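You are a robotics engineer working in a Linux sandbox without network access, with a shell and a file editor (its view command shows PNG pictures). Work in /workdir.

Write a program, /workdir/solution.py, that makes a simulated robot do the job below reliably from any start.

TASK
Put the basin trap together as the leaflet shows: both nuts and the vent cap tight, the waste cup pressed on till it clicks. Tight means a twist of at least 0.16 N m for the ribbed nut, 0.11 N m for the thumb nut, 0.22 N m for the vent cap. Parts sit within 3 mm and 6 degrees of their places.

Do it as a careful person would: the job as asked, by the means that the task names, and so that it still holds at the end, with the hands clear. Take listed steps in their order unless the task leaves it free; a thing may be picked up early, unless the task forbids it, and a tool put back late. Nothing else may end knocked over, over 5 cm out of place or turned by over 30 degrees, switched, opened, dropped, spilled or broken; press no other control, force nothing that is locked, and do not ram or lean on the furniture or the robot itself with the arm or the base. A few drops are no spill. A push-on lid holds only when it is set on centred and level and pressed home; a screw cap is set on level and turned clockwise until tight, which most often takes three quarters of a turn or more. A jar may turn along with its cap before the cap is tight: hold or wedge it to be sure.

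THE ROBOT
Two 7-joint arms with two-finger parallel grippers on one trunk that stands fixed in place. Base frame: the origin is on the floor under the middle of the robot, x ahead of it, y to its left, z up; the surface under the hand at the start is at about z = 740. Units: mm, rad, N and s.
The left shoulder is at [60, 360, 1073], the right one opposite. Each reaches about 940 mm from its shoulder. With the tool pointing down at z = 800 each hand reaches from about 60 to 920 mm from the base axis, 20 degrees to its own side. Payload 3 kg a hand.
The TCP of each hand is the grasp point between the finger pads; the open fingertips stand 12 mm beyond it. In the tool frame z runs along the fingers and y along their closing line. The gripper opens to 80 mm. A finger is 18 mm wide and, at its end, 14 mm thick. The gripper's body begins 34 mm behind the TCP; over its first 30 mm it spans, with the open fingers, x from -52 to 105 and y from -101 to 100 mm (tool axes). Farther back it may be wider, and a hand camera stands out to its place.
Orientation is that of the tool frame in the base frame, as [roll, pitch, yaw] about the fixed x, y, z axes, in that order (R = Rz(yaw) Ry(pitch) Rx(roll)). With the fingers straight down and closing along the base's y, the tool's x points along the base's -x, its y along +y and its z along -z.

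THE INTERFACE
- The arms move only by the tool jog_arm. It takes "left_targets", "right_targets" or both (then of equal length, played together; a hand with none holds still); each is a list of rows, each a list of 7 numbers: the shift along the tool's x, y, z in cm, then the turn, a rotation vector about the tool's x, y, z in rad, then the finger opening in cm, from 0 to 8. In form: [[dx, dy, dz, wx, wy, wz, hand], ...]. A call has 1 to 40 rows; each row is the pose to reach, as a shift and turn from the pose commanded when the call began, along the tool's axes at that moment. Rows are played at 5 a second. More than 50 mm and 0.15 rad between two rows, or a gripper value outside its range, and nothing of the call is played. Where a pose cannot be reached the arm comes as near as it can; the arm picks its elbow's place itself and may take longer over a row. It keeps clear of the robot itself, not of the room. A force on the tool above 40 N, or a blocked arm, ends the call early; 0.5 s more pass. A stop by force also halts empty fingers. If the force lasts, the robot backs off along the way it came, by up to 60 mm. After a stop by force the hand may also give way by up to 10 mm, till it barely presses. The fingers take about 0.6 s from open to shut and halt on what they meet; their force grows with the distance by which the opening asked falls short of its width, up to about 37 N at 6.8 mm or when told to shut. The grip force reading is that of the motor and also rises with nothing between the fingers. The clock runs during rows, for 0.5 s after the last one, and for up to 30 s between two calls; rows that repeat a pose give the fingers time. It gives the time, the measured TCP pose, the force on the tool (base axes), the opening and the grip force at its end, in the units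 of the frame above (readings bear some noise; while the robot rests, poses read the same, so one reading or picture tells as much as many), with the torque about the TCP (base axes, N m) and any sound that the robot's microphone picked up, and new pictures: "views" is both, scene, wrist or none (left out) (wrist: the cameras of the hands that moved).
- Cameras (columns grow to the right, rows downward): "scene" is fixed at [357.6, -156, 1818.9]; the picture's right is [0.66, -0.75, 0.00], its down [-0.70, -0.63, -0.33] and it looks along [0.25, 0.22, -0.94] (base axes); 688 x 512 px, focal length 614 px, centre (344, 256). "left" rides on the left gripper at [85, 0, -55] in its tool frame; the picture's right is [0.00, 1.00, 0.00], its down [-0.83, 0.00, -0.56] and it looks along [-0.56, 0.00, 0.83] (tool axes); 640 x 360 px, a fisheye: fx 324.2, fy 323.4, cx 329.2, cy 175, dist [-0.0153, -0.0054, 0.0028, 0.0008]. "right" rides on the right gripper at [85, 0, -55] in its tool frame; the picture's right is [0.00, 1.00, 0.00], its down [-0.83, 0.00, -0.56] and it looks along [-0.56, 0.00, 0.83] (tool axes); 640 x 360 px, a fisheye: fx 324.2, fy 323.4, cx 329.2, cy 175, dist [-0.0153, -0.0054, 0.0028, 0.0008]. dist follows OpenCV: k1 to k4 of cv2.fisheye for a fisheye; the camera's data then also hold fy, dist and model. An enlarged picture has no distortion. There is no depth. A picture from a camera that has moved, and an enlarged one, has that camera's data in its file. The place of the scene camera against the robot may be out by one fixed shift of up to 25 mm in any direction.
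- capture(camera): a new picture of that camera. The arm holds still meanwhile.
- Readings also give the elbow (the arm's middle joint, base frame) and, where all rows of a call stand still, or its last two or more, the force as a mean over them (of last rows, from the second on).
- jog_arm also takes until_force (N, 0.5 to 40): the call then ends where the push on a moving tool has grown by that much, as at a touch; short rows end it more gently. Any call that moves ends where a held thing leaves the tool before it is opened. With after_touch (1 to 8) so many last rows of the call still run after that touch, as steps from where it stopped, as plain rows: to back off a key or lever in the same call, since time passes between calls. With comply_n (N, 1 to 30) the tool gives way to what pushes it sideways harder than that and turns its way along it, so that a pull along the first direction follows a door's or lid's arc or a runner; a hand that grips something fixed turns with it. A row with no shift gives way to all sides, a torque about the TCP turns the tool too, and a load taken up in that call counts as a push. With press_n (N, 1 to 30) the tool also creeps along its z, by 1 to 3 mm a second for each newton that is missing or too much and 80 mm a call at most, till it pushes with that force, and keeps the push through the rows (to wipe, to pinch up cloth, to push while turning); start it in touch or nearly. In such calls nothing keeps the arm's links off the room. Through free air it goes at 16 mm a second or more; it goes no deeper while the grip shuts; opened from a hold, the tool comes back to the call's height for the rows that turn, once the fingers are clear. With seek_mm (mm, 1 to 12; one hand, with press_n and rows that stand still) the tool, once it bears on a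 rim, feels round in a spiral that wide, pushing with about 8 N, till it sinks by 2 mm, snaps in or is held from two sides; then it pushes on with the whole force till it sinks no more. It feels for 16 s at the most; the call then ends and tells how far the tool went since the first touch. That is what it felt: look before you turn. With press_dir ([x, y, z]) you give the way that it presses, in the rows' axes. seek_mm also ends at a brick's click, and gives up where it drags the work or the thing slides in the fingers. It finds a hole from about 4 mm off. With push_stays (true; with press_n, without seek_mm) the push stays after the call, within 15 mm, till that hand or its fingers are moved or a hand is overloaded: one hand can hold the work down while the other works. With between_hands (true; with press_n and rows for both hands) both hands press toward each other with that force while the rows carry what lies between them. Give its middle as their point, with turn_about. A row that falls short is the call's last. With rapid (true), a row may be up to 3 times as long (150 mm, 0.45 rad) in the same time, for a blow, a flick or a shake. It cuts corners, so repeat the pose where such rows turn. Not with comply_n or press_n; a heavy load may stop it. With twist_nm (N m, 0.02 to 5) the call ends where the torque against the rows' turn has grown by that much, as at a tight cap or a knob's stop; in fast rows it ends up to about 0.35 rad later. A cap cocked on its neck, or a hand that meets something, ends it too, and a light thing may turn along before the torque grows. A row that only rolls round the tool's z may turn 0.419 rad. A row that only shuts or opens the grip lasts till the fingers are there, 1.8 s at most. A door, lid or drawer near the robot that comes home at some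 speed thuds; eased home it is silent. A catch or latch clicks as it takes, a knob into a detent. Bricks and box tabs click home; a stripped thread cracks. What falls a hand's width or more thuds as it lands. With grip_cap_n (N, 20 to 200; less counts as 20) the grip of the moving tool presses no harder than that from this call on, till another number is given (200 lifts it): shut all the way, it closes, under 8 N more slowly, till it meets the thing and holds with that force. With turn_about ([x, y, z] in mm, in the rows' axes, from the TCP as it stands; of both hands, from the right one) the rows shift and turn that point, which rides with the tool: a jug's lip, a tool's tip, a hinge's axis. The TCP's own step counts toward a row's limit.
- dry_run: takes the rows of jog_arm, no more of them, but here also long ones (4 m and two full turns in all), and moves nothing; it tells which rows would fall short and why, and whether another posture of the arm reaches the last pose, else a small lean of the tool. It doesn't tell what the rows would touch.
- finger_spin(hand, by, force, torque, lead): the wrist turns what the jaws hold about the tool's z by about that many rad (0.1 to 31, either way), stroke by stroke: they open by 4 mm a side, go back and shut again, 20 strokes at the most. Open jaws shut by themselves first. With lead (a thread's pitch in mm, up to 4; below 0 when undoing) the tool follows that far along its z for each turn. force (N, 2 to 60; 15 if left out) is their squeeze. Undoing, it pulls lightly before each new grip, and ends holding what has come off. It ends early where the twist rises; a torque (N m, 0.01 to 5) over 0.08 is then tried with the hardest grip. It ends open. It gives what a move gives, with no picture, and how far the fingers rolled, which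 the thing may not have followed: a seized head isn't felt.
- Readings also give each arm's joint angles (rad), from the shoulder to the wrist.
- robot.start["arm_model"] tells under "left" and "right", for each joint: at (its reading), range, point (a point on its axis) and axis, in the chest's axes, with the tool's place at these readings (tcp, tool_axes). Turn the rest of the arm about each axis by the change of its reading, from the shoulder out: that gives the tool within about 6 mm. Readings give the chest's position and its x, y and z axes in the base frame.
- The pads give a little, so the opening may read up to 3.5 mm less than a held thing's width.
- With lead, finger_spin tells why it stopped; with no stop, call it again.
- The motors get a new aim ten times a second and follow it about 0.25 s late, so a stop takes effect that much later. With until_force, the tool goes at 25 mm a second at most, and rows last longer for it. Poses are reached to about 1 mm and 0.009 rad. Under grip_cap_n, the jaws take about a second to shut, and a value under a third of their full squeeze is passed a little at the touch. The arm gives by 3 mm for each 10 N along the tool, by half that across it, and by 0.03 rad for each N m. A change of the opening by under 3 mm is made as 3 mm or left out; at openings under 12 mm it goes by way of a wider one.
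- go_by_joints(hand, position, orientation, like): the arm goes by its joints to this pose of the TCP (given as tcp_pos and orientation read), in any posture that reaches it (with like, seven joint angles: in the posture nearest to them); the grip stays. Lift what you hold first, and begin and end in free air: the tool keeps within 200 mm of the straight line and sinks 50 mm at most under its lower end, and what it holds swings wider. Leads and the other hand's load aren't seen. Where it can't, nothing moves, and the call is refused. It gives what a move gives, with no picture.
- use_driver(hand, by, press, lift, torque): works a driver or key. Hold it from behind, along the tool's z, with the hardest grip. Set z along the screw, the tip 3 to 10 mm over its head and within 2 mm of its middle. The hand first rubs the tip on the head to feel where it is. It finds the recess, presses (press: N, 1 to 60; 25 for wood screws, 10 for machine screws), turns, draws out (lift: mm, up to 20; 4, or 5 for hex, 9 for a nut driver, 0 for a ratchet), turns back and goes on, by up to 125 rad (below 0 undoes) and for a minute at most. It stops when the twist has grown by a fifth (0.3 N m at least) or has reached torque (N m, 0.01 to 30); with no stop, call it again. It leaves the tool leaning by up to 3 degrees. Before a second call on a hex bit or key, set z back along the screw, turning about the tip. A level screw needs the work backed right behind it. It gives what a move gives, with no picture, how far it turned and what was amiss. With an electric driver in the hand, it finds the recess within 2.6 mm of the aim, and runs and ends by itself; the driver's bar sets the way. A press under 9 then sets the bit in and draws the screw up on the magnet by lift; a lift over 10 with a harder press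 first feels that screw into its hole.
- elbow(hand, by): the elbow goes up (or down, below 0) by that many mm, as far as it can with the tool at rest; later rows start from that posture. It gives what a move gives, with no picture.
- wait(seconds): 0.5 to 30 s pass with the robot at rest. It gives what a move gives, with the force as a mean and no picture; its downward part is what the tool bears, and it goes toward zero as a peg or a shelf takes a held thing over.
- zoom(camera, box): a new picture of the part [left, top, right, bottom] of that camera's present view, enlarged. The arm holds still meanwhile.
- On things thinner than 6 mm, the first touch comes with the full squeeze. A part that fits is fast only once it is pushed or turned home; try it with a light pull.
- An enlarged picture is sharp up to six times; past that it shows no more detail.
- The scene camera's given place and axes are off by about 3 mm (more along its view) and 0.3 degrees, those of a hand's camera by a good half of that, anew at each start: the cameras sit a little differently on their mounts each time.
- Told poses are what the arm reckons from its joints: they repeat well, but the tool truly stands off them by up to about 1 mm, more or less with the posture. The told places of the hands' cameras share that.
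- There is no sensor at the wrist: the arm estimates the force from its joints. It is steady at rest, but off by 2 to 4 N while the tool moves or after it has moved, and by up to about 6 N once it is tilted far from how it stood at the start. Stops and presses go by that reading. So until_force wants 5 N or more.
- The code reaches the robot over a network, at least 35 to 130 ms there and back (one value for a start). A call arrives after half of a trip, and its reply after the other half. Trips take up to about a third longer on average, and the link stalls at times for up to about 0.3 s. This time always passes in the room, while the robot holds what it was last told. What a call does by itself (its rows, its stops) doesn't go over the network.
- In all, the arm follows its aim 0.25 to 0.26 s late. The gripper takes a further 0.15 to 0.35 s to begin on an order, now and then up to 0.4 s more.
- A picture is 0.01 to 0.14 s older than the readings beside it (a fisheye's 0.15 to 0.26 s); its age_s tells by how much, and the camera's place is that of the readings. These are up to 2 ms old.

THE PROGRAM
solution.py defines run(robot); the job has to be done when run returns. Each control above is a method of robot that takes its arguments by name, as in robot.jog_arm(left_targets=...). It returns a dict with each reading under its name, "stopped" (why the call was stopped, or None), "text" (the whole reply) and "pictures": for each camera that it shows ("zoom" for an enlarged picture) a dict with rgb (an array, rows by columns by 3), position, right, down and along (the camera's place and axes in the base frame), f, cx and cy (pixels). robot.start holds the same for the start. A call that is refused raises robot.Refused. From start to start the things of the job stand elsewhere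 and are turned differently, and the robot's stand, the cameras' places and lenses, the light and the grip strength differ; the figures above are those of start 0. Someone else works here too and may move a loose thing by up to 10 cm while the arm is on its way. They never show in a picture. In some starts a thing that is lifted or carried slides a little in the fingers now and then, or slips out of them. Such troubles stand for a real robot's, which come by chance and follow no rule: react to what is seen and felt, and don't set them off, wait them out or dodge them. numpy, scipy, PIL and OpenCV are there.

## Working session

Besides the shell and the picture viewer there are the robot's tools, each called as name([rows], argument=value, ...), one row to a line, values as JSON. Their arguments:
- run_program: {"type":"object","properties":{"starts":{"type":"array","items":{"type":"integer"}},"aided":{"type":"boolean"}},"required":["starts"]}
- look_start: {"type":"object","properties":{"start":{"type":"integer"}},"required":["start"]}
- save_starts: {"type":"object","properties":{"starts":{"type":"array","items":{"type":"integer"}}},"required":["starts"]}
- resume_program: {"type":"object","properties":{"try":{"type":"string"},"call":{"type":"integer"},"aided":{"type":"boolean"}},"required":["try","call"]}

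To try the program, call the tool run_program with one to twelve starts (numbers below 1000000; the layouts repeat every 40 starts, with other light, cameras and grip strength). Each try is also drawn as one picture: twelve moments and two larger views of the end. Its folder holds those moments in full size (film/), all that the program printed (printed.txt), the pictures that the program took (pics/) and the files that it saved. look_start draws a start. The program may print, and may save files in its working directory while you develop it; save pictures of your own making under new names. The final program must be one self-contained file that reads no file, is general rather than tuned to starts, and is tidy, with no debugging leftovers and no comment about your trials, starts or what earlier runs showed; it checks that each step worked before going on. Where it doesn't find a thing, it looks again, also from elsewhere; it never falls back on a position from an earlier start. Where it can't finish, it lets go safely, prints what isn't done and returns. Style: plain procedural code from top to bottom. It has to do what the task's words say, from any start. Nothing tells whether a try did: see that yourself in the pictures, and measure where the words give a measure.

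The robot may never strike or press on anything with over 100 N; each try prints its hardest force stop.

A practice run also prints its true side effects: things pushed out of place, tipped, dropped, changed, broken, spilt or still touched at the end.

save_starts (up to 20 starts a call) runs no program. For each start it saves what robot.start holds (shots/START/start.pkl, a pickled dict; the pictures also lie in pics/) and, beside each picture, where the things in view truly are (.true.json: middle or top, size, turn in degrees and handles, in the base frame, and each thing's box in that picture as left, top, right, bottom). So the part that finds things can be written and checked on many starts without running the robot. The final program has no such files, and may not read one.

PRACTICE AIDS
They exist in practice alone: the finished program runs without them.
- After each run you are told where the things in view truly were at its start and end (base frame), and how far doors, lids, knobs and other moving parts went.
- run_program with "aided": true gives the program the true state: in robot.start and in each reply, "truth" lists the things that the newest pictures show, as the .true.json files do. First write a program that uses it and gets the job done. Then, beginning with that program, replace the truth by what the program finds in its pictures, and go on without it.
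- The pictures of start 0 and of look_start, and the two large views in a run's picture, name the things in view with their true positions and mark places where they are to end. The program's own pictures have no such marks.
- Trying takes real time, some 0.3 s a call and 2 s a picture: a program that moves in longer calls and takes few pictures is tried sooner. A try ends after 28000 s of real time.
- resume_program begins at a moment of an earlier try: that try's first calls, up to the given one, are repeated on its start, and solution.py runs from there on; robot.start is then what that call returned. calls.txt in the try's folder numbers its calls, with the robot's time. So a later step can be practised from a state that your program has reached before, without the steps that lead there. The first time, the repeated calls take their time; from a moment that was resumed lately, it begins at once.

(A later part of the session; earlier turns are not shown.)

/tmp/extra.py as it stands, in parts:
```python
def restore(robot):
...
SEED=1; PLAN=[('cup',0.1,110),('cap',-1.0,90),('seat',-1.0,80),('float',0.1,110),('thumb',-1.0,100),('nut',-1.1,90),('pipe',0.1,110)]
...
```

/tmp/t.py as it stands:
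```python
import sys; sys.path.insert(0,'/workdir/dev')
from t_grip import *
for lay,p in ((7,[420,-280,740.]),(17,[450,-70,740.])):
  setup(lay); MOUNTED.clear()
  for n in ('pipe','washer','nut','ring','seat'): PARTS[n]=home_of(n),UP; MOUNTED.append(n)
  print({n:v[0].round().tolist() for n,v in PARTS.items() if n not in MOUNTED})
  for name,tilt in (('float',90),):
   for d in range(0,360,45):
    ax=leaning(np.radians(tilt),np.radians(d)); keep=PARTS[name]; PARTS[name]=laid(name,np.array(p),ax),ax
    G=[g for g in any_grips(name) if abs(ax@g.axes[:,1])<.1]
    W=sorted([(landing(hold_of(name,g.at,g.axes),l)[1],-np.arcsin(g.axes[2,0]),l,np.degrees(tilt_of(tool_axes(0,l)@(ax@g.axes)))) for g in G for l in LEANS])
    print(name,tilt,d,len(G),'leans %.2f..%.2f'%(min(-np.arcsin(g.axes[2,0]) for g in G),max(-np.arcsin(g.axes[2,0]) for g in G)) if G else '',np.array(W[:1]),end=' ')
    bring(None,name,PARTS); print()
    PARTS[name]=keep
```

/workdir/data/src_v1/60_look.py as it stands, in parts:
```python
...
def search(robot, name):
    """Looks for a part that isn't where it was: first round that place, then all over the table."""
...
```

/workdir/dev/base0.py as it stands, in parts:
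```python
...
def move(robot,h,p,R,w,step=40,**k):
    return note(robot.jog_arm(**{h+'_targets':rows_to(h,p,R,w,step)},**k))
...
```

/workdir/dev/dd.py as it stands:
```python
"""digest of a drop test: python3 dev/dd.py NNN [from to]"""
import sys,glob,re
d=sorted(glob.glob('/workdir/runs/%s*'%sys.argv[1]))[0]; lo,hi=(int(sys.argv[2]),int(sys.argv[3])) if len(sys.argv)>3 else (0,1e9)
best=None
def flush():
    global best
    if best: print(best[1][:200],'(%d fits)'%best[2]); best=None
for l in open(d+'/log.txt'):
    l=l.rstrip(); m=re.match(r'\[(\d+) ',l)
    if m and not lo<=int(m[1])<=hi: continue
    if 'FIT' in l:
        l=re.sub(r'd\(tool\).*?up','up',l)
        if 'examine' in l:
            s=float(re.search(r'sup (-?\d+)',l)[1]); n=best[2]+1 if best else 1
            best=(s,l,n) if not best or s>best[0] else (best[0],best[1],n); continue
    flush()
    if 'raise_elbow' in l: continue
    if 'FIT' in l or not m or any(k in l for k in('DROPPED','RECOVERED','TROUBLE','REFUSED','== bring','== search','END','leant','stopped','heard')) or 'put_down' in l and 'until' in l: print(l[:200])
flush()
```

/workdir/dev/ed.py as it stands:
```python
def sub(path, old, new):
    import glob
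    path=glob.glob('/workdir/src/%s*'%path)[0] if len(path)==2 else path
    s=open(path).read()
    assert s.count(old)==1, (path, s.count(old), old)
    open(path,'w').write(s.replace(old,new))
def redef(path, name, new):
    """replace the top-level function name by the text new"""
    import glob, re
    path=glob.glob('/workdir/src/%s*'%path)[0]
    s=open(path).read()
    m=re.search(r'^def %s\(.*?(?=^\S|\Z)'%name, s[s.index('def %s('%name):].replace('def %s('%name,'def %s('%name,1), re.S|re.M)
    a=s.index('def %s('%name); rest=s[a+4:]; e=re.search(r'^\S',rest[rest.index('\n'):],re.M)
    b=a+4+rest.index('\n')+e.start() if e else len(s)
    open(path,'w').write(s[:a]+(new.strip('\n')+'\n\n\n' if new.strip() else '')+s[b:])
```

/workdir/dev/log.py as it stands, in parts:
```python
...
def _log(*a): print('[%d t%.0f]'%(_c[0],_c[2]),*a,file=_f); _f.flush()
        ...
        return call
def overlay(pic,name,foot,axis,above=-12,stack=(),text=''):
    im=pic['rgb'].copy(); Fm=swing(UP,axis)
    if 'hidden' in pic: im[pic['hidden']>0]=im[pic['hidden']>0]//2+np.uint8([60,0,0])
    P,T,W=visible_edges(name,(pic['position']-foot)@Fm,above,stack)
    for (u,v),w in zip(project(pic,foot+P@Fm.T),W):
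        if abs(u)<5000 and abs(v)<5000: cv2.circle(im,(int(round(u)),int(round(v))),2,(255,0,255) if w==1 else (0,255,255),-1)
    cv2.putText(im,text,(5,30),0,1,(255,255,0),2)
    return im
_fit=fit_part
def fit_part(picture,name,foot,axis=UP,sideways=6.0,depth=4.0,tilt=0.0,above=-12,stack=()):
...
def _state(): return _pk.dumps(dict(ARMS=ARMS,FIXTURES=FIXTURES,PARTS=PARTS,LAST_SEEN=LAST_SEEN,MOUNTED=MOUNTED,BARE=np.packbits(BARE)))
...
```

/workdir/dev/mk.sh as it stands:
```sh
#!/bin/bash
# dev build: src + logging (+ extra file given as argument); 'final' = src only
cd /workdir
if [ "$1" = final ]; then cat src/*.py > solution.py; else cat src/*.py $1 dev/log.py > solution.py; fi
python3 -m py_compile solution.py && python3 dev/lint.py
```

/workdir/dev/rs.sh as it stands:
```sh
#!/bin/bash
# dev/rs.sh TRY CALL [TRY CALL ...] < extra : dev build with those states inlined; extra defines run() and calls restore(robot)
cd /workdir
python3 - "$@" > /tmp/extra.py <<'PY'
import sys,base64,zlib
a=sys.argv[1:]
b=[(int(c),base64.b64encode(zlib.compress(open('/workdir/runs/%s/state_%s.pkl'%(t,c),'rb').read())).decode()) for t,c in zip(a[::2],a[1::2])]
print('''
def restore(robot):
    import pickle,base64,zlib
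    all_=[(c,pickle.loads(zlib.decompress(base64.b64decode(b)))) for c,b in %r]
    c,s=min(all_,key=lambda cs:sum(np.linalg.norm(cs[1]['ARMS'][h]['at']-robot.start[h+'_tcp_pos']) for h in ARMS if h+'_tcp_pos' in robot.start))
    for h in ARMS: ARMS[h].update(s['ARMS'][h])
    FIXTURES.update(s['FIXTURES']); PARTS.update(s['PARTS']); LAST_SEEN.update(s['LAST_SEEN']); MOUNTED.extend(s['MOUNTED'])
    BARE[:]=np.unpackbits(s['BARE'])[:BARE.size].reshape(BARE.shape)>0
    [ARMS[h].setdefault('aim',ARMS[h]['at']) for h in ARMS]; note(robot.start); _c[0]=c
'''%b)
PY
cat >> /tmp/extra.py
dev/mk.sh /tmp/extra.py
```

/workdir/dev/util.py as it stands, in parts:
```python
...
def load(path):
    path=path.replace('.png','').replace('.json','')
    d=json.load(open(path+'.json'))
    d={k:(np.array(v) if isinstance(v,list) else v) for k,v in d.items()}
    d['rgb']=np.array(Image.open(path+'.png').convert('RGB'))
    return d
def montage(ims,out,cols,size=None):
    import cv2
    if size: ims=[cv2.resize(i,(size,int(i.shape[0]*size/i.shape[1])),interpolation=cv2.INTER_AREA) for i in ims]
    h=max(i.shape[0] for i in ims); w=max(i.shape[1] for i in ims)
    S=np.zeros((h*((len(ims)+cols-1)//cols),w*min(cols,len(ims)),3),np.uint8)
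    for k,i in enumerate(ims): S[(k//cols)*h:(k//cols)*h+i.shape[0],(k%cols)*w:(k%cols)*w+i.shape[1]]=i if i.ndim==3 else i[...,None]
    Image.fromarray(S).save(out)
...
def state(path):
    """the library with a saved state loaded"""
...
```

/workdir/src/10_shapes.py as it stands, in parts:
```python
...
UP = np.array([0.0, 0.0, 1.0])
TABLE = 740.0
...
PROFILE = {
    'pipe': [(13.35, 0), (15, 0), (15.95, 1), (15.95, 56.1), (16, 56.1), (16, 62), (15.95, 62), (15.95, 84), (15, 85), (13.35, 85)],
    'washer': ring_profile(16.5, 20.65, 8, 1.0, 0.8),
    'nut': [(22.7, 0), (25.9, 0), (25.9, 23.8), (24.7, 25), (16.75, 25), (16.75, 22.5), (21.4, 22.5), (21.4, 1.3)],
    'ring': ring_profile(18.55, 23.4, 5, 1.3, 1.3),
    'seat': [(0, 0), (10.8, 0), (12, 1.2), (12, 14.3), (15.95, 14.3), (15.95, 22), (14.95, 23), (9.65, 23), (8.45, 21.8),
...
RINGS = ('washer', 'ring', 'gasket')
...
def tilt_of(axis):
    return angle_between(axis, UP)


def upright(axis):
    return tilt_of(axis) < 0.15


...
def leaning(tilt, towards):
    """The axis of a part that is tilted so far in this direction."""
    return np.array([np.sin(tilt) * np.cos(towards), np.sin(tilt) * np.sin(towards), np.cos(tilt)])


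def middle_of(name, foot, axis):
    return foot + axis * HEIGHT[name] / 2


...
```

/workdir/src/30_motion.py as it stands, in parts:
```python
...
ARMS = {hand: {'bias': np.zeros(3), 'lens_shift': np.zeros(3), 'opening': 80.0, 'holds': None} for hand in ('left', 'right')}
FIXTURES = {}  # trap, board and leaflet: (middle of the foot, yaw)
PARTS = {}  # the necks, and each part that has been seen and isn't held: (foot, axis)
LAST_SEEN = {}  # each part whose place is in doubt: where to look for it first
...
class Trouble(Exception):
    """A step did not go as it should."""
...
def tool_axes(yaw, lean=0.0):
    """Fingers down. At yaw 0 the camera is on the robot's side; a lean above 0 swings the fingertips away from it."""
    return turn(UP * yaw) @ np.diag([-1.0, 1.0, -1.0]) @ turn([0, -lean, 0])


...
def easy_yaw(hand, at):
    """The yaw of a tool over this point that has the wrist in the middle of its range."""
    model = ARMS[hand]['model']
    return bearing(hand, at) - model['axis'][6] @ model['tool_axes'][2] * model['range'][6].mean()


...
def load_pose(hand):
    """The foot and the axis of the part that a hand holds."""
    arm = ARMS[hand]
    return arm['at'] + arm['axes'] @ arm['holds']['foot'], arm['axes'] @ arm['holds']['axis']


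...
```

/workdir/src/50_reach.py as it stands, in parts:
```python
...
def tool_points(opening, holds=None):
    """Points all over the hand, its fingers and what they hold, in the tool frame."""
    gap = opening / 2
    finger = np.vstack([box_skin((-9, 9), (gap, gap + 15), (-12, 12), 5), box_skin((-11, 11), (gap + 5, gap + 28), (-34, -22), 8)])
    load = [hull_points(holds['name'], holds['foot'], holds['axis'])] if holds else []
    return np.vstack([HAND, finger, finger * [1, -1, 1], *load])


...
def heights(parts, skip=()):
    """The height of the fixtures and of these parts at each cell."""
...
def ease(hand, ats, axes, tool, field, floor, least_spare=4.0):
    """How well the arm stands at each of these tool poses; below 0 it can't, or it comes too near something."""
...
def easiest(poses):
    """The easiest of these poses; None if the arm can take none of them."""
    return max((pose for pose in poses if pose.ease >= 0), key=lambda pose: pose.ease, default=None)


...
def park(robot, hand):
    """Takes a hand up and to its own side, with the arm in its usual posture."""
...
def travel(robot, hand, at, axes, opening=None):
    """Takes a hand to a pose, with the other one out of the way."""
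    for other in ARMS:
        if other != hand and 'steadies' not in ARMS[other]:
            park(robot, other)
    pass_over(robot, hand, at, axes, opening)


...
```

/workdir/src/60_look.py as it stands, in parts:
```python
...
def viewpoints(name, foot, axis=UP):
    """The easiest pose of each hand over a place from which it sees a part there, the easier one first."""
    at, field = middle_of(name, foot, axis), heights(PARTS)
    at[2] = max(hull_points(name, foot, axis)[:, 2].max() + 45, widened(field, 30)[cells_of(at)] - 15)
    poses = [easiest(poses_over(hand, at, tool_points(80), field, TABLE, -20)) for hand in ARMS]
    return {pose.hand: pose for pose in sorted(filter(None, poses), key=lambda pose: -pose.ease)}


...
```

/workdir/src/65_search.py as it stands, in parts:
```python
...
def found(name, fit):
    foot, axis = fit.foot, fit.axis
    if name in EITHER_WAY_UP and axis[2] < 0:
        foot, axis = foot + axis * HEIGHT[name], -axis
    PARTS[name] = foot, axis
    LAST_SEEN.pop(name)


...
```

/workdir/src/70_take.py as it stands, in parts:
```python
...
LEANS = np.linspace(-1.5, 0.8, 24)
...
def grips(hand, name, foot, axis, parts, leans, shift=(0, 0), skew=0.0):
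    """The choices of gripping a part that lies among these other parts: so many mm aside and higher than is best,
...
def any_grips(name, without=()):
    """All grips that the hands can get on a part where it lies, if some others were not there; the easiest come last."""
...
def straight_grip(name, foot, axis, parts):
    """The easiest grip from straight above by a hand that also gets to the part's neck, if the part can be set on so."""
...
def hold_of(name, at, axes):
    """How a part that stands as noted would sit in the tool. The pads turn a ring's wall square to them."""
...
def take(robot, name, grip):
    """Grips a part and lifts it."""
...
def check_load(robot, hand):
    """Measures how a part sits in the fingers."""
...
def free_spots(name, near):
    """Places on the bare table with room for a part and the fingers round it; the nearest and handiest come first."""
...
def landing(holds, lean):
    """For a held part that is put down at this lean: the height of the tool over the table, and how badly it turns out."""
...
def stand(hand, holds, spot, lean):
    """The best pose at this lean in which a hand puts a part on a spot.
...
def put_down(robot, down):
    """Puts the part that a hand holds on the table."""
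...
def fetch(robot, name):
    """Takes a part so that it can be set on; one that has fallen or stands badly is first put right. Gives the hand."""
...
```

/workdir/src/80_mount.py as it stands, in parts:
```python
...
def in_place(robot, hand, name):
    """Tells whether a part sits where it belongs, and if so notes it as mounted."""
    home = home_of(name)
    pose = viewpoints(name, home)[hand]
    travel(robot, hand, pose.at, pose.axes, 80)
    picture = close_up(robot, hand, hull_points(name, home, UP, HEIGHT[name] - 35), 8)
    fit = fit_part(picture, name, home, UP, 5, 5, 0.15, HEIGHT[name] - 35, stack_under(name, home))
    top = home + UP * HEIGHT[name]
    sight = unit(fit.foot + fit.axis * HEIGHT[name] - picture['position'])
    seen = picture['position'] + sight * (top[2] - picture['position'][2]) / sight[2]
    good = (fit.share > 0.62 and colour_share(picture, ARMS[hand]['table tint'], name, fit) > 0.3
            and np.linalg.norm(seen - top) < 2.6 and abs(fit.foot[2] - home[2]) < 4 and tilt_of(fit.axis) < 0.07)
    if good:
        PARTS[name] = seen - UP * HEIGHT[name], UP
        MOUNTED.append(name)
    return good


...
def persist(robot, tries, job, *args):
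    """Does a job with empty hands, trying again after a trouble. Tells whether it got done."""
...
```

```bash
cd /workdir; python3 - <<'E'
import sys; sys.path.insert(0,'/workdir/dev')
from ed import *
redef('70','bring','''
def ways_to_bring(name):
    """Grips on a part, each with a lean at which to put it down, and what that costs; the cheapest come first."""
    best = {(grip.hand, *np.round(PARTS[name][1] @ grip.axes, 2)): grip for grip in any_grips(name)}
    ways = []
    for grip in best.values():
        holds = hold_of(name, grip.at, grip.axes)
        askew = abs(holds['axis'][1])
        leans = LEANS if askew < 0.1 else [-np.arcsin(grip.axes[2, 0])]
        for cost, lean in sorted((landing(holds, lean)[1], lean) for lean in leans)[:2]:
            ways.append((cost + 8 * askew - grip.ease / 2, grip, holds, lean))
    return sorted(ways, key=lambda way: way[0])


def bring(robot, name, later):
    """Puts a part more upright if it has fallen, and on a spot where it can be taken from straight above,
    also once the parts stand as in later. Tells whether a way to do so was found."""
    ways, plans = ways_to_bring(name), []
    handy = (spot for spot in free_spots(name, PARTS[name][0])[:60] if straight_grip(name, spot, UP, later))
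    spots = [spot for _, spot in zip(range(8), handy)] if ways else []
    for cost, grip, holds, lean in ways[:60]:
        downs = [(spot, stand(grip.hand, holds, spot, lean)) for spot in spots]
        plans += [(cost + k - down.ease / 2, grip, spot, lean, down) for k, (spot, down) in enumerate(downs) if down]
        if len(plans) > (0 if upright(PARTS[name][1]) else 60):
            break
    if plans:
        cost, grip, spot, lean, down = min(plans, key=lambda plan: plan[0])
        take(robot, name, grip)
        put_down(robot, stand(grip.hand, ARMS[grip.hand]['holds'], spot, lean) or down)
    return bool(plans)
''')
E
time python3 /tmp/t.py | cut -c1-200
```

```text
{'float': [466.0, -539.0, 740.0], 'cap': [643.0, -345.0, 740.0], 'cup': [383.0, 123.0, 740.0], 'gasket': [571.0, 25.0, 757.0], 'strainer': [588.0, 109.0, 757.0], 'thumb': [362.0, -231.0, 740.0], 'cove
float 90 0 24 leans -0.90..0.50 [[48.38 -0.1  -0.   84.27]] [bring float right lean -0.00 -> [ 376. -311.  748.] tilt 1.47] 
float 90 45 14 leans -0.70..0.50 [[43.77 -0.   -1.3  15.52]] [bring float right lean 0.20 -> [ 376. -311.  748.] tilt 1.47] 
float 90 90 0  [] [bring float right lean -0.00 -> [ 376. -314.  748.] tilt 1.57] 
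float 90 135 10 leans -0.70..0.50 [[ 2.99  0.5  -0.9   9.79]] [bring float left lean 0.50 -> [ 357. -310.  741.] tilt 0.17] 
float 90 180 23 leans -0.80..0.50 [[ 2.99  0.5  -0.9   9.79]] [bring float left lean 0.50 -> [ 357. -310.  741.] tilt 0.17] 
float 90 225 12 leans -0.70..0.50 [[ 2.99  0.5  -0.9   9.79]] [bring float right lean 0.50 -> [ 418. -248.  741.] tilt 0.17] 
float 90 270 0  [] [bring float right lean 0.20 -> [ 436. -275.  748.] tilt 1.57] 
float 90 315 17 leans -0.70..0.50 [[48.68 -0.2  -0.3  84.27]] [bring float right lean -0.20 -> [ 436. -278.  748.] tilt 1.47] 
{'float': [415.0, 73.0, 740.0], 'cap': [419.0, -397.0, 740.0], 'cup': [596.0, 223.0, 740.0], 'gasket': [747.0, 242.0, 757.0], 'strainer': [744.0, 327.0, 757.0], 'thumb': [625.0, -226.0, 740.0], 'cover
float 90 0 37 leans -0.90..0.50 [[43.73 -0.   -1.3  15.52]] [bring float left lean -0.10 -> [466. -72. 748.] tilt 1.47] 
float 90 45 34 leans -0.90..0.40 [[22.77  0.2  -1.1  15.52]] [bring float left lean 0.20 -> [449. -74. 754.] tilt 0.27] 
float 90 90 2 leans -0.90..-0.80 [[49.28 -0.8  -0.9  84.27]] [bring float left lean -0.40 -> [465. -63. 748.] tilt 1.57] 
float 90 135 37 leans -0.90..0.50 [[ 2.59 -0.9   0.5   9.79]] [bring float left lean 0.50 -> [450. -73. 741.] tilt 0.17] 
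float 90 180 37 leans -0.90..0.50 [[ 2.59 -0.9   0.5   9.79]] [bring float left lean 0.50 -> [450. -73. 741.] tilt 0.17] 
float 90 225 34 leans -0.90..0.50 [[ 2.59 -0.9   0.5   9.79]] [bring float right lean 0.50 -> [449. -68. 741.] tilt 0.17] 
float 90 270 1 leans -0.90..-0.90 [[ 2.59 -0.9   0.5   9.79]] [bring float left lean -0.90 -> [449. -68. 741.] tilt 0.17] 
float 90 315 37 leans -0.90..0.50 [[11.77  0.3  -1.   15.52]] [bring float right lean 0.30 -> [448. -66. 747.] tilt 0.27] 
real	1m56.726s
user	1m55.045s
sys	0m1.789s
```

```bash
cd /workdir; (timeout 1500 python3 dev/t_mc.py 4 7 5 > /tmp/a.txt 2>&1 &) ; (timeout 1500 python3 dev/t_mc.py 4 17 10 > /tmp/b.txt 2>&1 &); sleep 570; cat /tmp/a.txt /tmp/b.txt | cut -c1-330
```

```text
layout 7 [ 537. -229.] failed 0 of 48
layout 5 [591. 119.] failed 0 of 96
17 thumb FAIL 1 from trap [  -5. -158.    0.] axis [-0.75  0.66 -0.  ] [push] 
17 thumb FAIL 1 from trap [ 42. -82.  12.] axis [0. 0. 1.] [push] 
layout 17 [588. -28.] failed 2 of 48
10 thumb FAIL 1 from trap [-5. 99. 12.] axis [ 0.84  0.54 -0.  ] [push] 
layout 10 [489. -79.] failed 3 of 96
```

```bash
cd /workdir
cat > dev/x_drop.py <<'E'
def drop(robot,name,pick,lean,place,h,rng):
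    if name in LAST_SEEN: search(robot,name)
    foot,axis=PARTS[name]
    g=easiest([g for hand in ARMS for g in grips(hand,name,foot,axis,PARTS,[pick])])
    if not g: raise Trouble('no grip for the test')
    take(robot,name,g); hand=g.hand; arm=ARMS[hand]
    spot=FIXTURES['trap'][0]+[*place,0]
    yaws=easy_yaw(hand,spot)+rng.permutation(np.linspace(-2.2,2.2,23)); frames=np.array([tool_axes(y,lean) for y in yaws])
    for up in range(0,150,10):
        ats=spot+UP*(max(h,landing(arm['holds'],lean)[0])+up)-frames@middle_of(name,arm['holds']['foot'],arm['holds']['axis'])*[1,1,0]
        e=ease(hand,ats,frames,tool_points(arm['width']+24,arm['holds']),heights(PARTS),TABLE)
        if e.max()>=0: break
    else: raise Trouble('no pose for the test')
    k=np.argmax(e>=0); travel(robot,hand,ats[k],frames[k])
    arm['holds']=None; move(robot,hand,opening=min(80,arm['width']+(14 if name in RINGS else 22)),rest=4); LAST_SEEN[name]=arm['at']
    move(robot,hand,arm['at']+UP*50)
    _log('DROPPED',name,'lean',pick,lean,'at',ats[k])
    open('state_%d.pkl'%_c[0],'wb').write(_state())
def recover(robot,name):
    hand=fetch(robot,name); arm=ARMS[hand]
    move(robot,hand,arm['at']+UP*40,rest=3); check_load(robot,hand)
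    _log('RECOVERED',name,'held axis',load_pose(hand)[1],'truth',_T.get(name,(0,{}))[1].get('tilt'))
def run(robot):
    restore(robot)
    rng=np.random.default_rng(SEED)
    for name,*how in PLAN:
        if not persist(robot,1,drop,name,*how,rng): _log('NOT DROPPED',name); continue
        if not persist(robot,3,recover,name):
            _log('NOT RECOVERED',name,_T.get(name))
    persist(robot,1,lambda r:None)
    for hand in ARMS: park(robot,hand)
    open('state_%d.pkl'%_c[0],'wb').write(_state())
E
(echo "SEED=2; PLAN=[('cover',0.4,-1.45,(-90,-330),0),('strainer',0.4,-1.45,(-130,420),0),('ring',0,0,(-62,62),60),('washer',0,0,(-20,100),60),('gasket',0,0,(-70,-10),60),('pipe',0,-1.1,(-30,-330),0),('cap',0,-1.1,(-95,-130),0),('seat',0,-1.0,(-95,0),0)]"; cat dev/x_drop.py) | dev/rs.sh 032_start40 80 2>&1 | tail -3
```

```text
unused: []
longest line 5511
```

resume_program(try="032_start40", call=80, aided=true)

```text
start 40: the program ran to its end; ended at 1717 s after 603 calls; force stops 0; side effects: none; picture: runs/034_start40/film.png
truly, at the start (base frame, mm): inlet pipe middle [583.0, 31.0, 782.0], turned -175.0 degrees; blue washer middle [606.0, 263.0, 761.0], turned -116.0 degrees; red ring middle [710.0, 480.0, 759.0], turned -116.0 degrees; valve seat middle [567.0, -47.0, 752.0], turned -84.0 degrees; valve float middle [631.0, 144.0, 756.0], turned -103.0 degrees; black gasket middle [640.0, 334.0, 760.0], turned -116.0 degrees; strainer middle [677.0, 411.0, 762.0], turned -116.0 degrees; drain cover middle [554.0, -300.0, 751.0], turned 44.0 degrees; ribbed nut middle [510.0, 86.0, 753.0], turned -22.0 degrees; vent cap middle [493.0, -217.0, 761.0], turned -15.0 degrees; waste cup middle [807.0, 482.0, 774.0], turned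 58.0 degrees; thumb nut middle [780.0, 20.0, 746.0], turned 127.0 degrees
truly, at the end (base frame, mm): inlet pipe middle [720.0, 261.0, 782.0], turned 129.0 degrees; blue washer middle [676.0, 169.0, 756.0], turned -118.0 degrees; red ring middle [627.0, 133.0, 750.0], turned -71.0 degrees; valve seat middle [511.0, 199.0, 752.0], turned -65.0 degrees; valve float middle [511.0, -10.0, 756.0], turned -85.0 degrees; black gasket middle [620.0, 60.0, 750.0], turned 110.0 degrees; strainer middle [510.0, 320.0, 745.0], turned 171.0 degrees; drain cover middle [447.0, -581.0, 726.0], turned -90.0 degrees; ribbed nut middle [510.0, 86.0, 753.0], turned -22.0 degrees; vent cap middle [541.0, -130.0, 761.0], turned 50.0 degrees; waste cup middle [807.0, 482.0, 774.0], turned 58.0 degrees; thumb nut middle [570.0, 169.0, 746.0], turned -134.0 degrees
Trouble: no hand gets at the drain cover.
Trouble: no hand gets at the drain cover.
Trouble: no hand gets at the drain cover.
Trouble: the red ring is not to be seen.
Trouble: the red ring is not to be seen.
Trouble: the red ring is not to be seen.
Trouble: the blue washer is not to be seen.
Trouble: the blue washer is not to be seen.
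Trouble: the blue washer is not to be seen.
Trouble: the black gasket is not to be seen.
Trouble: the black gasket is not to be seen.
Trouble: the black gasket is not to be seen.
```

```bash
cd /workdir; python3 dev/dd.py 034 | cut -c1-170
```

```text
[84 t221]   FIT 1 aim_at cover [ 553.63 -299.62  739.26] up 0 share 0.73 sup 20 col 0.85  true [554.0, -300.0, 751.0] tilt 0
[92 t239] DROPPED cover lean 0.4 -1.45 at [ 605.48 -266.59  791.72]
[92 t239] == search cover
[101 t258]   FIT 4 examine cover [ 620.91 -282.36  731.34] up 6 share 0.83 sup 25 col 0.83  true [623.0, -284.0, 750.0] tilt 174 (6 fits)
[101 t258] == bring cover
[101 t258] == search cover
[110 t283]   FIT 10 examine cover [ 620.29 -283.34  732.66] up 6 share 0.83 sup 22 col 0.83  true [623.0, -284.0, 750.0] tilt 174 (6 fits)
[110 t283] == bring cover
[110 t283] == search cover
[119 t308]   FIT 16 examine cover [ 620.6 -282.7  731.8] up 5 share 0.92 sup 35 col 0.83  true [623.0, -284.0, 750.0] tilt 174 (6 fits)
[119 t308] == bring cover
[119 t308] NOT RECOVERED cover (119, {'name': 'drain cover', 'centre': [623.0, -284.0, 750.0], 'size': [54.0, 54.0, 21.0], 'yaw': 142.0, 'tilt': 174, 'foot_top_z': [735.0
[124 t326]   FIT 20 aim_at strainer [675.86 410.62 756.75] up 0 share 0.88 sup 56 col 0.72  true [677.0, 411.0, 762.0] tilt 0
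[132 t343] DROPPED strainer lean 0.4 -1.45 at [560.37 476.98 791.72]
[132 t343] == search strainer
[141 t363]   FIT 22 examine strainer [557.93 536.6  739.17] up 0 share 0.89 sup 67 col 0.75  true [558.0, 537.0, 745.0] tilt 0 (4 fits)
[143 t367]   FIT 25 aim_at strainer [558.15 536.6  739.16] up 0 share 0.89 sup 64 col 0.76  true [558.0, 537.0, 745.0] tilt 0
[149 t375]   FIT 26 check_load strainer [556.95 536.58 804.23] up 0 share 0.66 sup 19 col 0.72  true [558.0, 536.0, 810.0] tilt 0
[149 t375] RECOVERED strainer held axis [-0. -0.  1.] truth 0
[151 t382] put_down<clear_away  l [509.5 321.1 756.6] w 14.8 F [-3.2 -0.6  1.3] {'until_force': 6} ['TOUCH']
[155 t389]   FIT 27 aim_at ring [709.28 480.07 756.39] up 0 share 0.97 sup 78 col 0.97  true [710.0, 480.0, 759.0] tilt 0
[163 t406] DROPPED ring lean 0 0 at [622.59 152.55 800.  ]
[163 t406] == search ring
[189 t461] !! TROUBLE in search the red ring is not to be seen
[189 t461] == search ring
[214 t522] !! TROUBLE in search the red ring is not to be seen
[214 t522] == search ring
[238 t583] !! TROUBLE in search the red ring is not to be seen
[238 t583] NOT RECOVERED ring (238, {'name': 'red ring', 'centre': [627.0, 133.0, 750.0], 'size': [47.0, 47.0, 5.0], 'yaw': -71.0, 'tilt': 20, 'foot_top_z': [737.0, 762.0
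[241 t597]   FIT 28 aim_at washer [605.63 263.33 756.27] up 0 share 0.99 sup 75 col 0.85  true [606.0, 263.0, 761.0] tilt 0
[250 t613] DROPPED washer lean 0 0 at [685.8  174.72 820.  ]
[250 t613] == search washer
[274 t666] !! TROUBLE in search the blue washer is not to be seen
[274 t666] == search washer
[298 t726] !! TROUBLE in search the blue washer is not to be seen
[298 t726] == search washer
[325 t790] !! TROUBLE in search the blue washer is not to be seen
[325 t790] NOT RECOVERED washer (325, {'name': 'blue washer', 'centre': [676.0, 169.0, 756.0], 'size': [41.0, 41.0, 8.0], 'yaw': -118.0, 'tilt': 0, 'foot_top_z': [752.0, 
[329 t806]   FIT 29 aim_at gasket [639.26 334.24 756.89] up 0 share 0.99 sup 81 col 0.82  true [640.0, 334.0, 760.0] tilt 0
[339 t825] DROPPED gasket lean 0 0 at [620.96  36.75 850.  ]
[339 t825] == search gasket
[366 t894] !! TROUBLE in search the black gasket is not to be seen
[366 t894] == search gasket
[392 t968] !! TROUBLE in search the black gasket is not to be seen
[392 t968] == search gasket
[421 t1045] !! TROUBLE in search the black gasket is not to be seen
[421 t1045] NOT RECOVERED gasket (421, {'name': 'black gasket', 'centre': [620.0, 60.0, 750.0], 'size': [57.0, 57.0, 6.0], 'yaw': 110.0, 'tilt': 15, 'foot_top_z': [738.0,
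[424 t1060]   FIT 30 aim_at pipe [581.91  31.28 739.29] up 0 share 0.98 sup 96 col 0.91  true [583.0, 31.0, 782.0] tilt 0
[432 t1078] DROPPED pipe lean 0 -1.1 at [ 631.21 -264.05  797.32]
[432 t1078] == search pipe
[444 t1106]   FIT 31 examine pipe [624.39 -68.61 755.23] up 90 share 0.97 sup 96 col 0.91  true [591.0, -94.0, 756.0] tilt 90 (8 fits)
[444 t1106] == bring pipe
[447 t1115]   FIT 39 aim_at pipe [624.57 -68.49 754.98] up 90 share 0.98 sup 92 col 0.92  true [591.0, -94.0, 756.0] tilt 90
[454 t1130] put_down<bring  r [495.8 191.7 759.3] w 30.4 F [-0.9  0.5  0.7] {'until_force': 6} ['TOUCH']
[456 t1134] == search pipe
[467 t1162]   FIT 40 examine pipe [541.78 238.02 755.56] up 90 share 1.00 sup 86 col 0.95  true [512.0, 208.0, 756.0] tilt 90 (10 fits)
[467 t1162] == bring pipe
[469 t1178]   FIT 50 aim_at pipe [541.9  238.13 755.48] up 90 share 0.99 sup 100 col 0.93  true [512.0, 208.0, 756.0] tilt 90
[476 t1193] put_down<bring  l [720.6 262.7 801.6] w 30.4 F [ 0.4 -0.7 -0.4] {'until_force': 6} ['TOUCH']
[480 t1205]   FIT 51 aim_at pipe [719.37 257.6  739.52] up 0 share 0.98 sup 98 col 0.96  true [720.0, 257.0, 782.0] tilt 0
[486 t1213]   FIT 52 check_load pipe [719.69 257.72 803.57] up 0 share 0.99 sup 70 col 0.97  true [720.0, 258.0, 847.0] tilt 0
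[486 t1213] RECOVERED pipe held axis [-0.01 -0.    1.  ] truth 0
[488 t1218] put_down<clear_away  l [720.2 260.3 814.2] w 32.0 F [-3.5  0.1 -1.5] {'until_force': 6} ['TOUCH']
[492 t1228]   FIT 53 aim_at cap [ 492.41 -216.76  740.12] up 0 share 0.99 sup 43 col 0.93  true [493.0, -217.0, 761.0] tilt 0
[499 t1243] DROPPED cap lean 0 -1.1 at [586.6  -69.47 785.55]
[499 t1243] == search cap
[511 t1273]   FIT 54 examine cap [606.63 -49.19 762.5 ] up 90 share 1.00 sup 45 col 0.89  true [599.0, -68.0, 763.0] tilt 90 (10 fits)
[511 t1273] == bring cap
[515 t1296]   FIT 64 aim_at cap [607.31 -48.84 763.14] up 91 share 0.79 sup 23 col 0.87  true [599.0, -68.0, 763.0] tilt 90
[523 t1313] put_down<bring  l [ 599.  -129.5  766.2] w 25.2 F [-2.8  1.1  0.2] {'until_force': 6} ['TOUCH']
[525 t1317] == search cap
[536 t1344]   FIT 65 examine cap [ 618.54 -130.36  780.9 ] up 180 share 0.99 sup 66 col 0.87  true [620.0, -130.0, 760.0] tilt 180 (6 fits)
[536 t1344] == bring cap
[539 t1356]   FIT 71 aim_at cap [ 618.45 -129.3   780.55] up 180 share 0.92 sup 49 col 0.84  true [620.0, -130.0, 760.0] tilt 180
[546 t1375] put_down<bring  r [ 601.3 -161.1  769.6] w 42.2 F [-1.4 -0.5  1.4] {'until_force': 6} ['TOUCH']
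[548 t1379] == search cap
[560 t1407]   FIT 72 examine cap [ 551.54 -131.77  780.88] up 180 share 0.98 sup 58 col 0.93  true [552.0, -132.0, 760.0] tilt 180 (6 fits)
[560 t1407] == bring cap
[562 t1418]   FIT 78 aim_at cap [ 551.62 -132.18  781.24] up 180 share 0.99 sup 55 col 0.91  true [552.0, -132.0, 760.0] tilt 180
[569 t1434] put_down<bring  l [ 540.4 -130.2  766.1] w 44.8 F [-2.6  0.2  0.9] {'until_force': 6} ['TOUCH']
[571 t1438] == search cap
[584 t1473]   FIT 79 examine cap [ 555.22 -115.92  763.18] up 90 share 0.96 sup 55 col 0.91  true [537.0, -124.0, 763.0] tilt 90 (10 fits)
[584 t1473] == bring cap
[586 t1486]   FIT 89 aim_at cap [ 554.89 -116.13  762.52] up 90 share 1.00 sup 36 col 0.94  true [537.0, -124.0, 763.0] tilt 90
[593 t1503] put_down<bring  l [ 541.9 -129.   767. ] w 44.8 F [-1.1  0.4  0. ] {'until_force': 6} ['TOUCH']
[598 t1513]   FIT 90 aim_at cap [ 541.08 -128.79  740.23] up 0 share 0.99 sup 43 col 0.95  true [542.0, -129.0, 761.0] tilt 0
[604 t1522]   FIT 91 check_load cap [ 539.88 -129.35  804.68] up 0 share 1.00 sup 32 col 0.93  true [541.0, -130.0, 825.0] tilt 0
[604 t1522] RECOVERED cap held axis [0.   0.01 1.  ] truth 0
[606 t1527] put_down<clear_away  l [ 541.3 -130.5  774.2] w 45.6 F [-1.8  1.   1.1] {'until_force': 6} ['TOUCH']
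[613 t1547]   FIT 92 aim_at seat [559.46 -41.84 740.09] up 0 share 0.97 sup 62 col 0.89  true [561.0, -42.0, 752.0] tilt 0
[621 t1564] DROPPED seat lean 0 -1.0 at [587.36  82.08 774.29]
[621 t1564] == search seat
[631 t1590]   FIT 93 examine seat [580.43  63.29 751.43] up 74 share 1.00 sup 68 col 0.96  true [577.0, 73.0, 754.0] tilt 74 (10 fits)
[631 t1590] == bring seat
[634 t1601]   FIT 103 aim_at seat [580.46  63.87 751.56] up 74 share 0.96 sup 63 col 0.95  true [577.0, 73.0, 754.0] tilt 74
[641 t1614] put_down<bring  l [503.8 200.6 759.8] w 31.4 F [-1.7  0.7  1.1] {'until_force': 6} ['TOUCH']
[643 t1618] == search seat
[652 t1637]   FIT 104 examine seat [521.16 198.19 751.44] up 74 share 0.99 sup 69 col 0.97  true [511.0, 200.0, 754.0] tilt 74 (10 fits)
[652 t1637] == bring seat
[658 t1660]   FIT 114 aim_at seat [521.98 197.66 751.14] up 74 share 0.98 sup 64 col 0.98  true [511.0, 200.0, 754.0] tilt 74
[665 t1676] put_down<bring  r [512.6 198.9 758.9] w 30.8 F [-2.  -1.3  0.8] {'until_force': 6} ['TOUCH']
[671 t1694]   FIT 115 aim_at seat [509.64 200.88 740.36] up 0 share 0.99 sup 66 col 0.97  true [511.0, 200.0, 752.0] tilt 0
[677 t1702]   FIT 116 check_load seat [509.2  200.36 805.28] up 0 share 0.98 sup 49 col 0.96  true [510.0, 200.0, 817.0] tilt 0
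[677 t1702] RECOVERED seat held axis [-0.    0.01  1.  ] truth 0
[679 t1708] put_down<clear_away  l [510.7 200.2 766.8] w 31.4 F [-3.   1.9  0.8] {'until_force': 6} ['TOUCH']
[683 t1717] END mounted 0 real 1538 s cpu 184 s
```

```bash
cd /workdir; python3 - <<'E'
import cv2,numpy as np,glob,pickle,sys
sys.path.insert(0,'dev'); from util import *
d='/workdir/runs/034_start40/'
ims=[cv2.imread(f)[...,::-1] for f in sorted(glob.glob(d+'fit_00[2-7]*.jpg'))]
montage(ims,'/tmp/m.png',6,260)
fs=sorted(glob.glob(d+'view_*.jpg')); print(len(fs))
for k in range(0,len(fs)): 
    p,at,ax,w=pickle.load(open(fs[k][:-3]+'pkl','rb'))
    if k<26 or 44<k<50 or 77<k<82: print(k+1,at.round(),end='; ')
E
grep -n "FIT [2-7] " runs/034_start40/log.txt | cut -c1-200
```

```text
135
1 [ 485. -337. 1100.]; 2 [ 485. -196. 1100.]; 3 [ 665. -267. 1100.]; 4 [ 501. -354. 1100.]; 5 [ 502. -213. 1099.]; 6 [ 682. -283. 1099.]; 7 [ 502. -354. 1101.]; 8 [ 501. -213. 1101.]; 9 [ 681. -283. 1100.]; 10 [ 440.  406. 1100.]; 11 [ 440.  547. 1100.]; 12 [ 620.  477. 1100.]; 13 [ 502.   84. 1100.]; 14 [ 502.  222. 1100.]; 15 [ 682.  152. 1100.]; 16 [ 519.  221. 1100.]; 17 [ 519.  520. 1098.]; 18 [ 732.  224. 1100.]; 19 [ 730.  516. 1101.]; 20 [ 519. -379. 1100.]; 21 [ 518.  -80. 1101.]; 22 [ 742. -379. 1102.]; 23 [ 710.  -95. 1100.]; 24 [ 503.   83. 1102.]; 25 [ 503.  222. 1102.]; 26 [ 682.  152. 1100.]; 46 [ 567.  104. 1100.]; 47 [ 566.  244. 1100.]; 48 [ 726.  179. 1100.]; 49 [ 519.  220. 1100.]; 50 [ 520.  520. 1102.]; 79 [ 501.  106. 1100.]; 80 [ 673.   41. 1100.]; 81 [ 501.  -33. 1100.]; 82 [ 519.  220. 1100.]; 12:[101 t258]   FIT 2 examine cover [ 623.91 -282.44  756.75] d(tool) [-2.  -1.6  4.2] tilt [0.7 5. ] up 175 share 0.69 sup 19 col 0.84  true [623.0, -284.0, 750.0] tilt 174
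13:[101 t258]   FIT 3 examine cover [ 622.63 -282.62  731.86] d(tool) [-0.5 -1.7  8.1] tilt [0.2 0.1] up 0 share 0.60 sup 1 col 0.82  true [623.0, -284.0, 750.0] tilt 174
14:[101 t258]   FIT 4 examine cover [ 620.91 -282.36  731.34] d(tool) [ 0.3 -0.2  8.7] tilt [-2.1 -4.9] up 6 share 0.83 sup 25 col 0.83  true [623.0, -284.0, 750.0] tilt 174
15:[101 t258]   FIT 5 examine cover [ 599.5  -294.69  766.78] d(tool) [  8.2 -10.1  -0.2] tilt [-49. -29.] up 96 share 0.39 sup -44 col 0.68  true [623.0, -284.0, 750.0] tilt 174
16:[101 t258]   FIT 6 examine cover [ 620.01 -283.33  732.77] d(tool) [1.8 1.8 7.2] tilt [-4.1 -4.5] up 6 share 0.85 sup 23 col 0.84  true [623.0, -284.0, 750.0] tilt 174
17:[101 t258]   FIT 7 examine cover [ 623.85 -280.6   754.24] d(tool) [-5.  -4.2 12.3] tilt [40.5 37. ] up 73 share 0.35 sup -30 col 0.73  true [623.0, -284.0, 750.0] tilt 174
```

View /tmp/m.png

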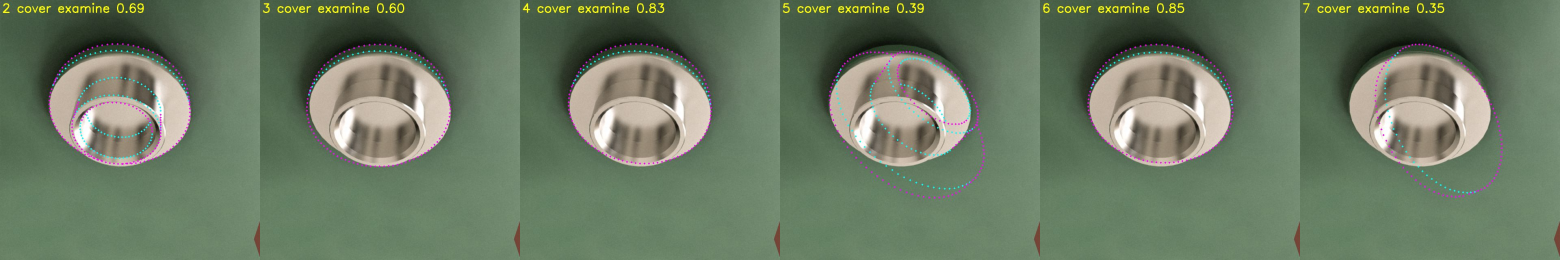

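```bash
cd /workdir; python3 - <<'E'
import cv2,numpy as np,glob,pickle,sys
sys.path.insert(0,'dev'); from util import *
d='/workdir/runs/034_start40/'
r=pickle.load(open(d+'fit_004_cover.pkl','rb')); im=cv2.imdecode(r['pic']['rgb'],1)
ims=[im[60:460,100:540],cv2.imread(d+'fit_002_cover.jpg')[60:460,100:540,::-1]]
ims=[cv2.resize(i,(640,582)) for i in ims]+[cv2.imread(d+'view_%03d.jpg'%k)[...,::-1] for k in (79,80)]
S=np.vstack([np.hstack(ims[:2]),np.hstack(ims[2:])]); Image.fromarray(S).save('/tmp/m.png')
E
```

```text
(no output)
```

View /tmp/m.png

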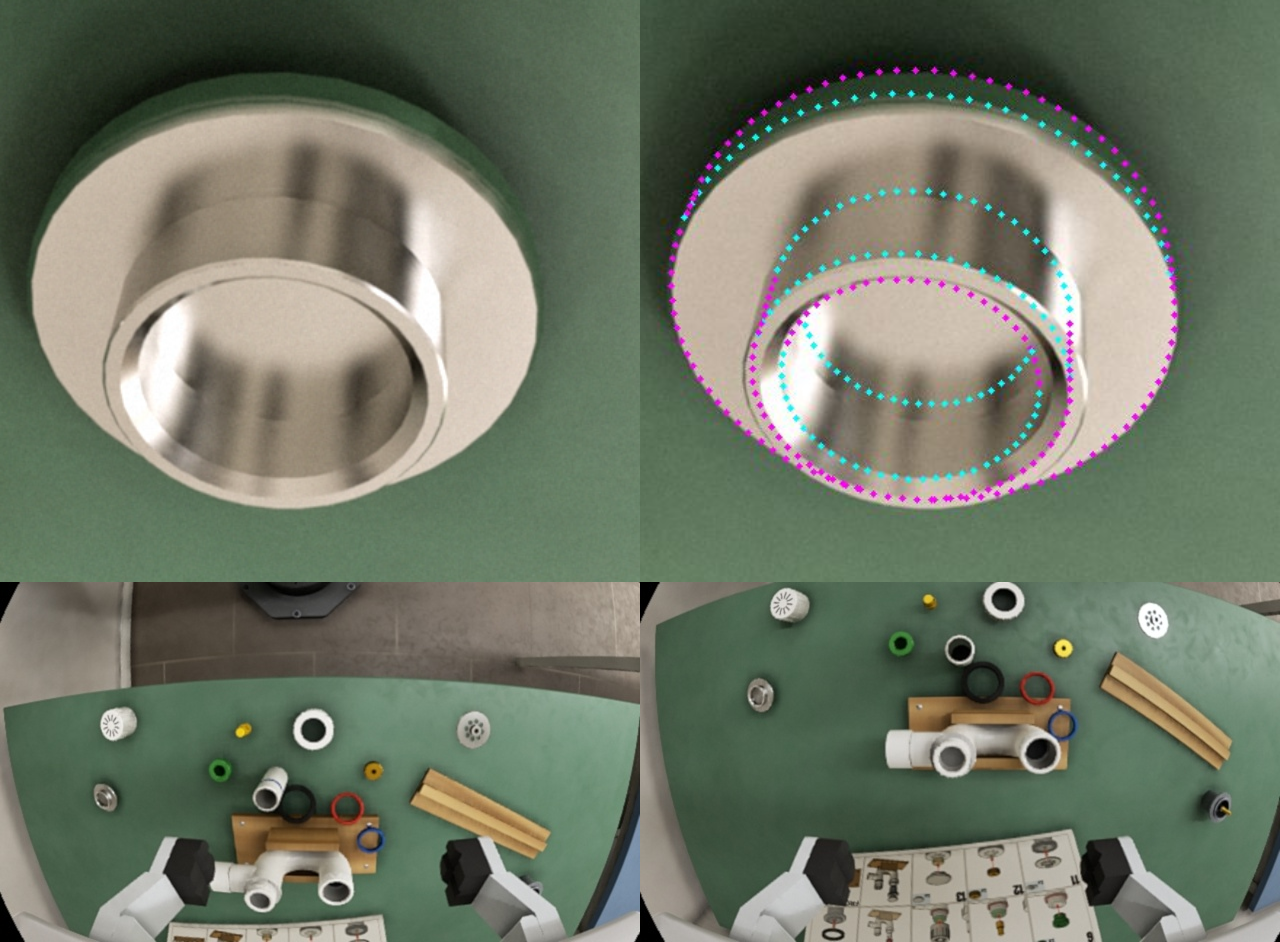

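```bash
cd /workdir; cat > /tmp/t.py <<'E'
import sys,pickle; sys.path.insert(0,'/workdir/dev')
from util import *; import cv2
L=state('034_start40/state_163.pkl'); globals().update(L)
print('viewpoints',viewpoints('ring',np.array([627,133,745.])))
src=open('dev/log.py').read(); exec(src[src.index('def overlay'):src.index('_fit=fit_part')])
def pic(f):
    r=pickle.load(open(f,'rb')); p=r['pic']; p['rgb']=cv2.imdecode(p['rgb'],1); p['hidden']=cv2.imdecode(p['hidden'],0); return p
P=[pic('runs/034_start40/fit_%03d_cover.pkl'%k) for k in (4,16)]
def prof(ri,ro,h,h2): return [(ri+1.5,0),(ro-0.8,0),(ro,0.8),(ro,h),(26.9,h),(26.9,h2),(18,18.8),(9,20.4),(0,21),(0,h),(ri,h),(ri,1.5)]
def score(x):
    PROFILE['cover']=prof(*x); F=[fit_part(p,'cover',np.array([623.5,-283,760.]),leaning(3.05,0.),4,4,0.2,-99) for p in P]
    return sum(f.support for f in F),F
x=[13.5,16.8,11,16]; best=score(x)[0]
for rnd in range(2):
  for k,st in ((2,.6),(0,.25),(1,.25),(3,.5)):
    for d in (-2,-1,1,2):
        y=list(x); y[k]+=d*st/(1+rnd); s,F=score(y)
        if s>best: best,x=s,y; print(y,round(s),[(round(f.share,2),f.foot.round(1),round(np.degrees(tilt_of(f.axis)))) for f in F])
s,F=score(x); montage([overlay(p,'cover',f.foot,f.axis,-99)[60:460,100:540] for p,f in zip(P,F)],'/tmp/m.png',2,640)
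E
python3 /tmp/t.py
```

```text
viewpoints {}
[13.5, 16.8, 11.6, 16] 129 [(np.float64(0.92), array([ 622.8, -283.3,  760.1]), 174), (np.float64(0.94), array([ 622.9, -283.2,  760. ]), 174)]
[13.5, 17.05, 11.6, 16] 140 [(np.float64(0.94), array([ 622.8, -283.2,  760. ]), 174), (np.float64(0.95), array([ 622.9, -283.2,  759.9]), 174)]
[13.5, 17.05, 11.6, 16.5] 141 [(np.float64(0.95), array([ 623. , -283. ,  759.7]), 174), (np.float64(0.95), array([ 623. , -283. ,  759.6]), 174)]
[13.5, 17.175, 11.6, 16.5] 144 [(np.float64(0.95), array([ 623.1, -282.9,  759.5]), 174), (np.float64(0.96), array([ 623.1, -282.9,  759.4]), 174)]
[13.5, 17.175, 11.6, 16.25] 144 [(np.float64(0.95), array([ 623. , -283.1,  759.7]), 174), (np.float64(0.95), array([ 623. , -283. ,  759.6]), 174)]
```

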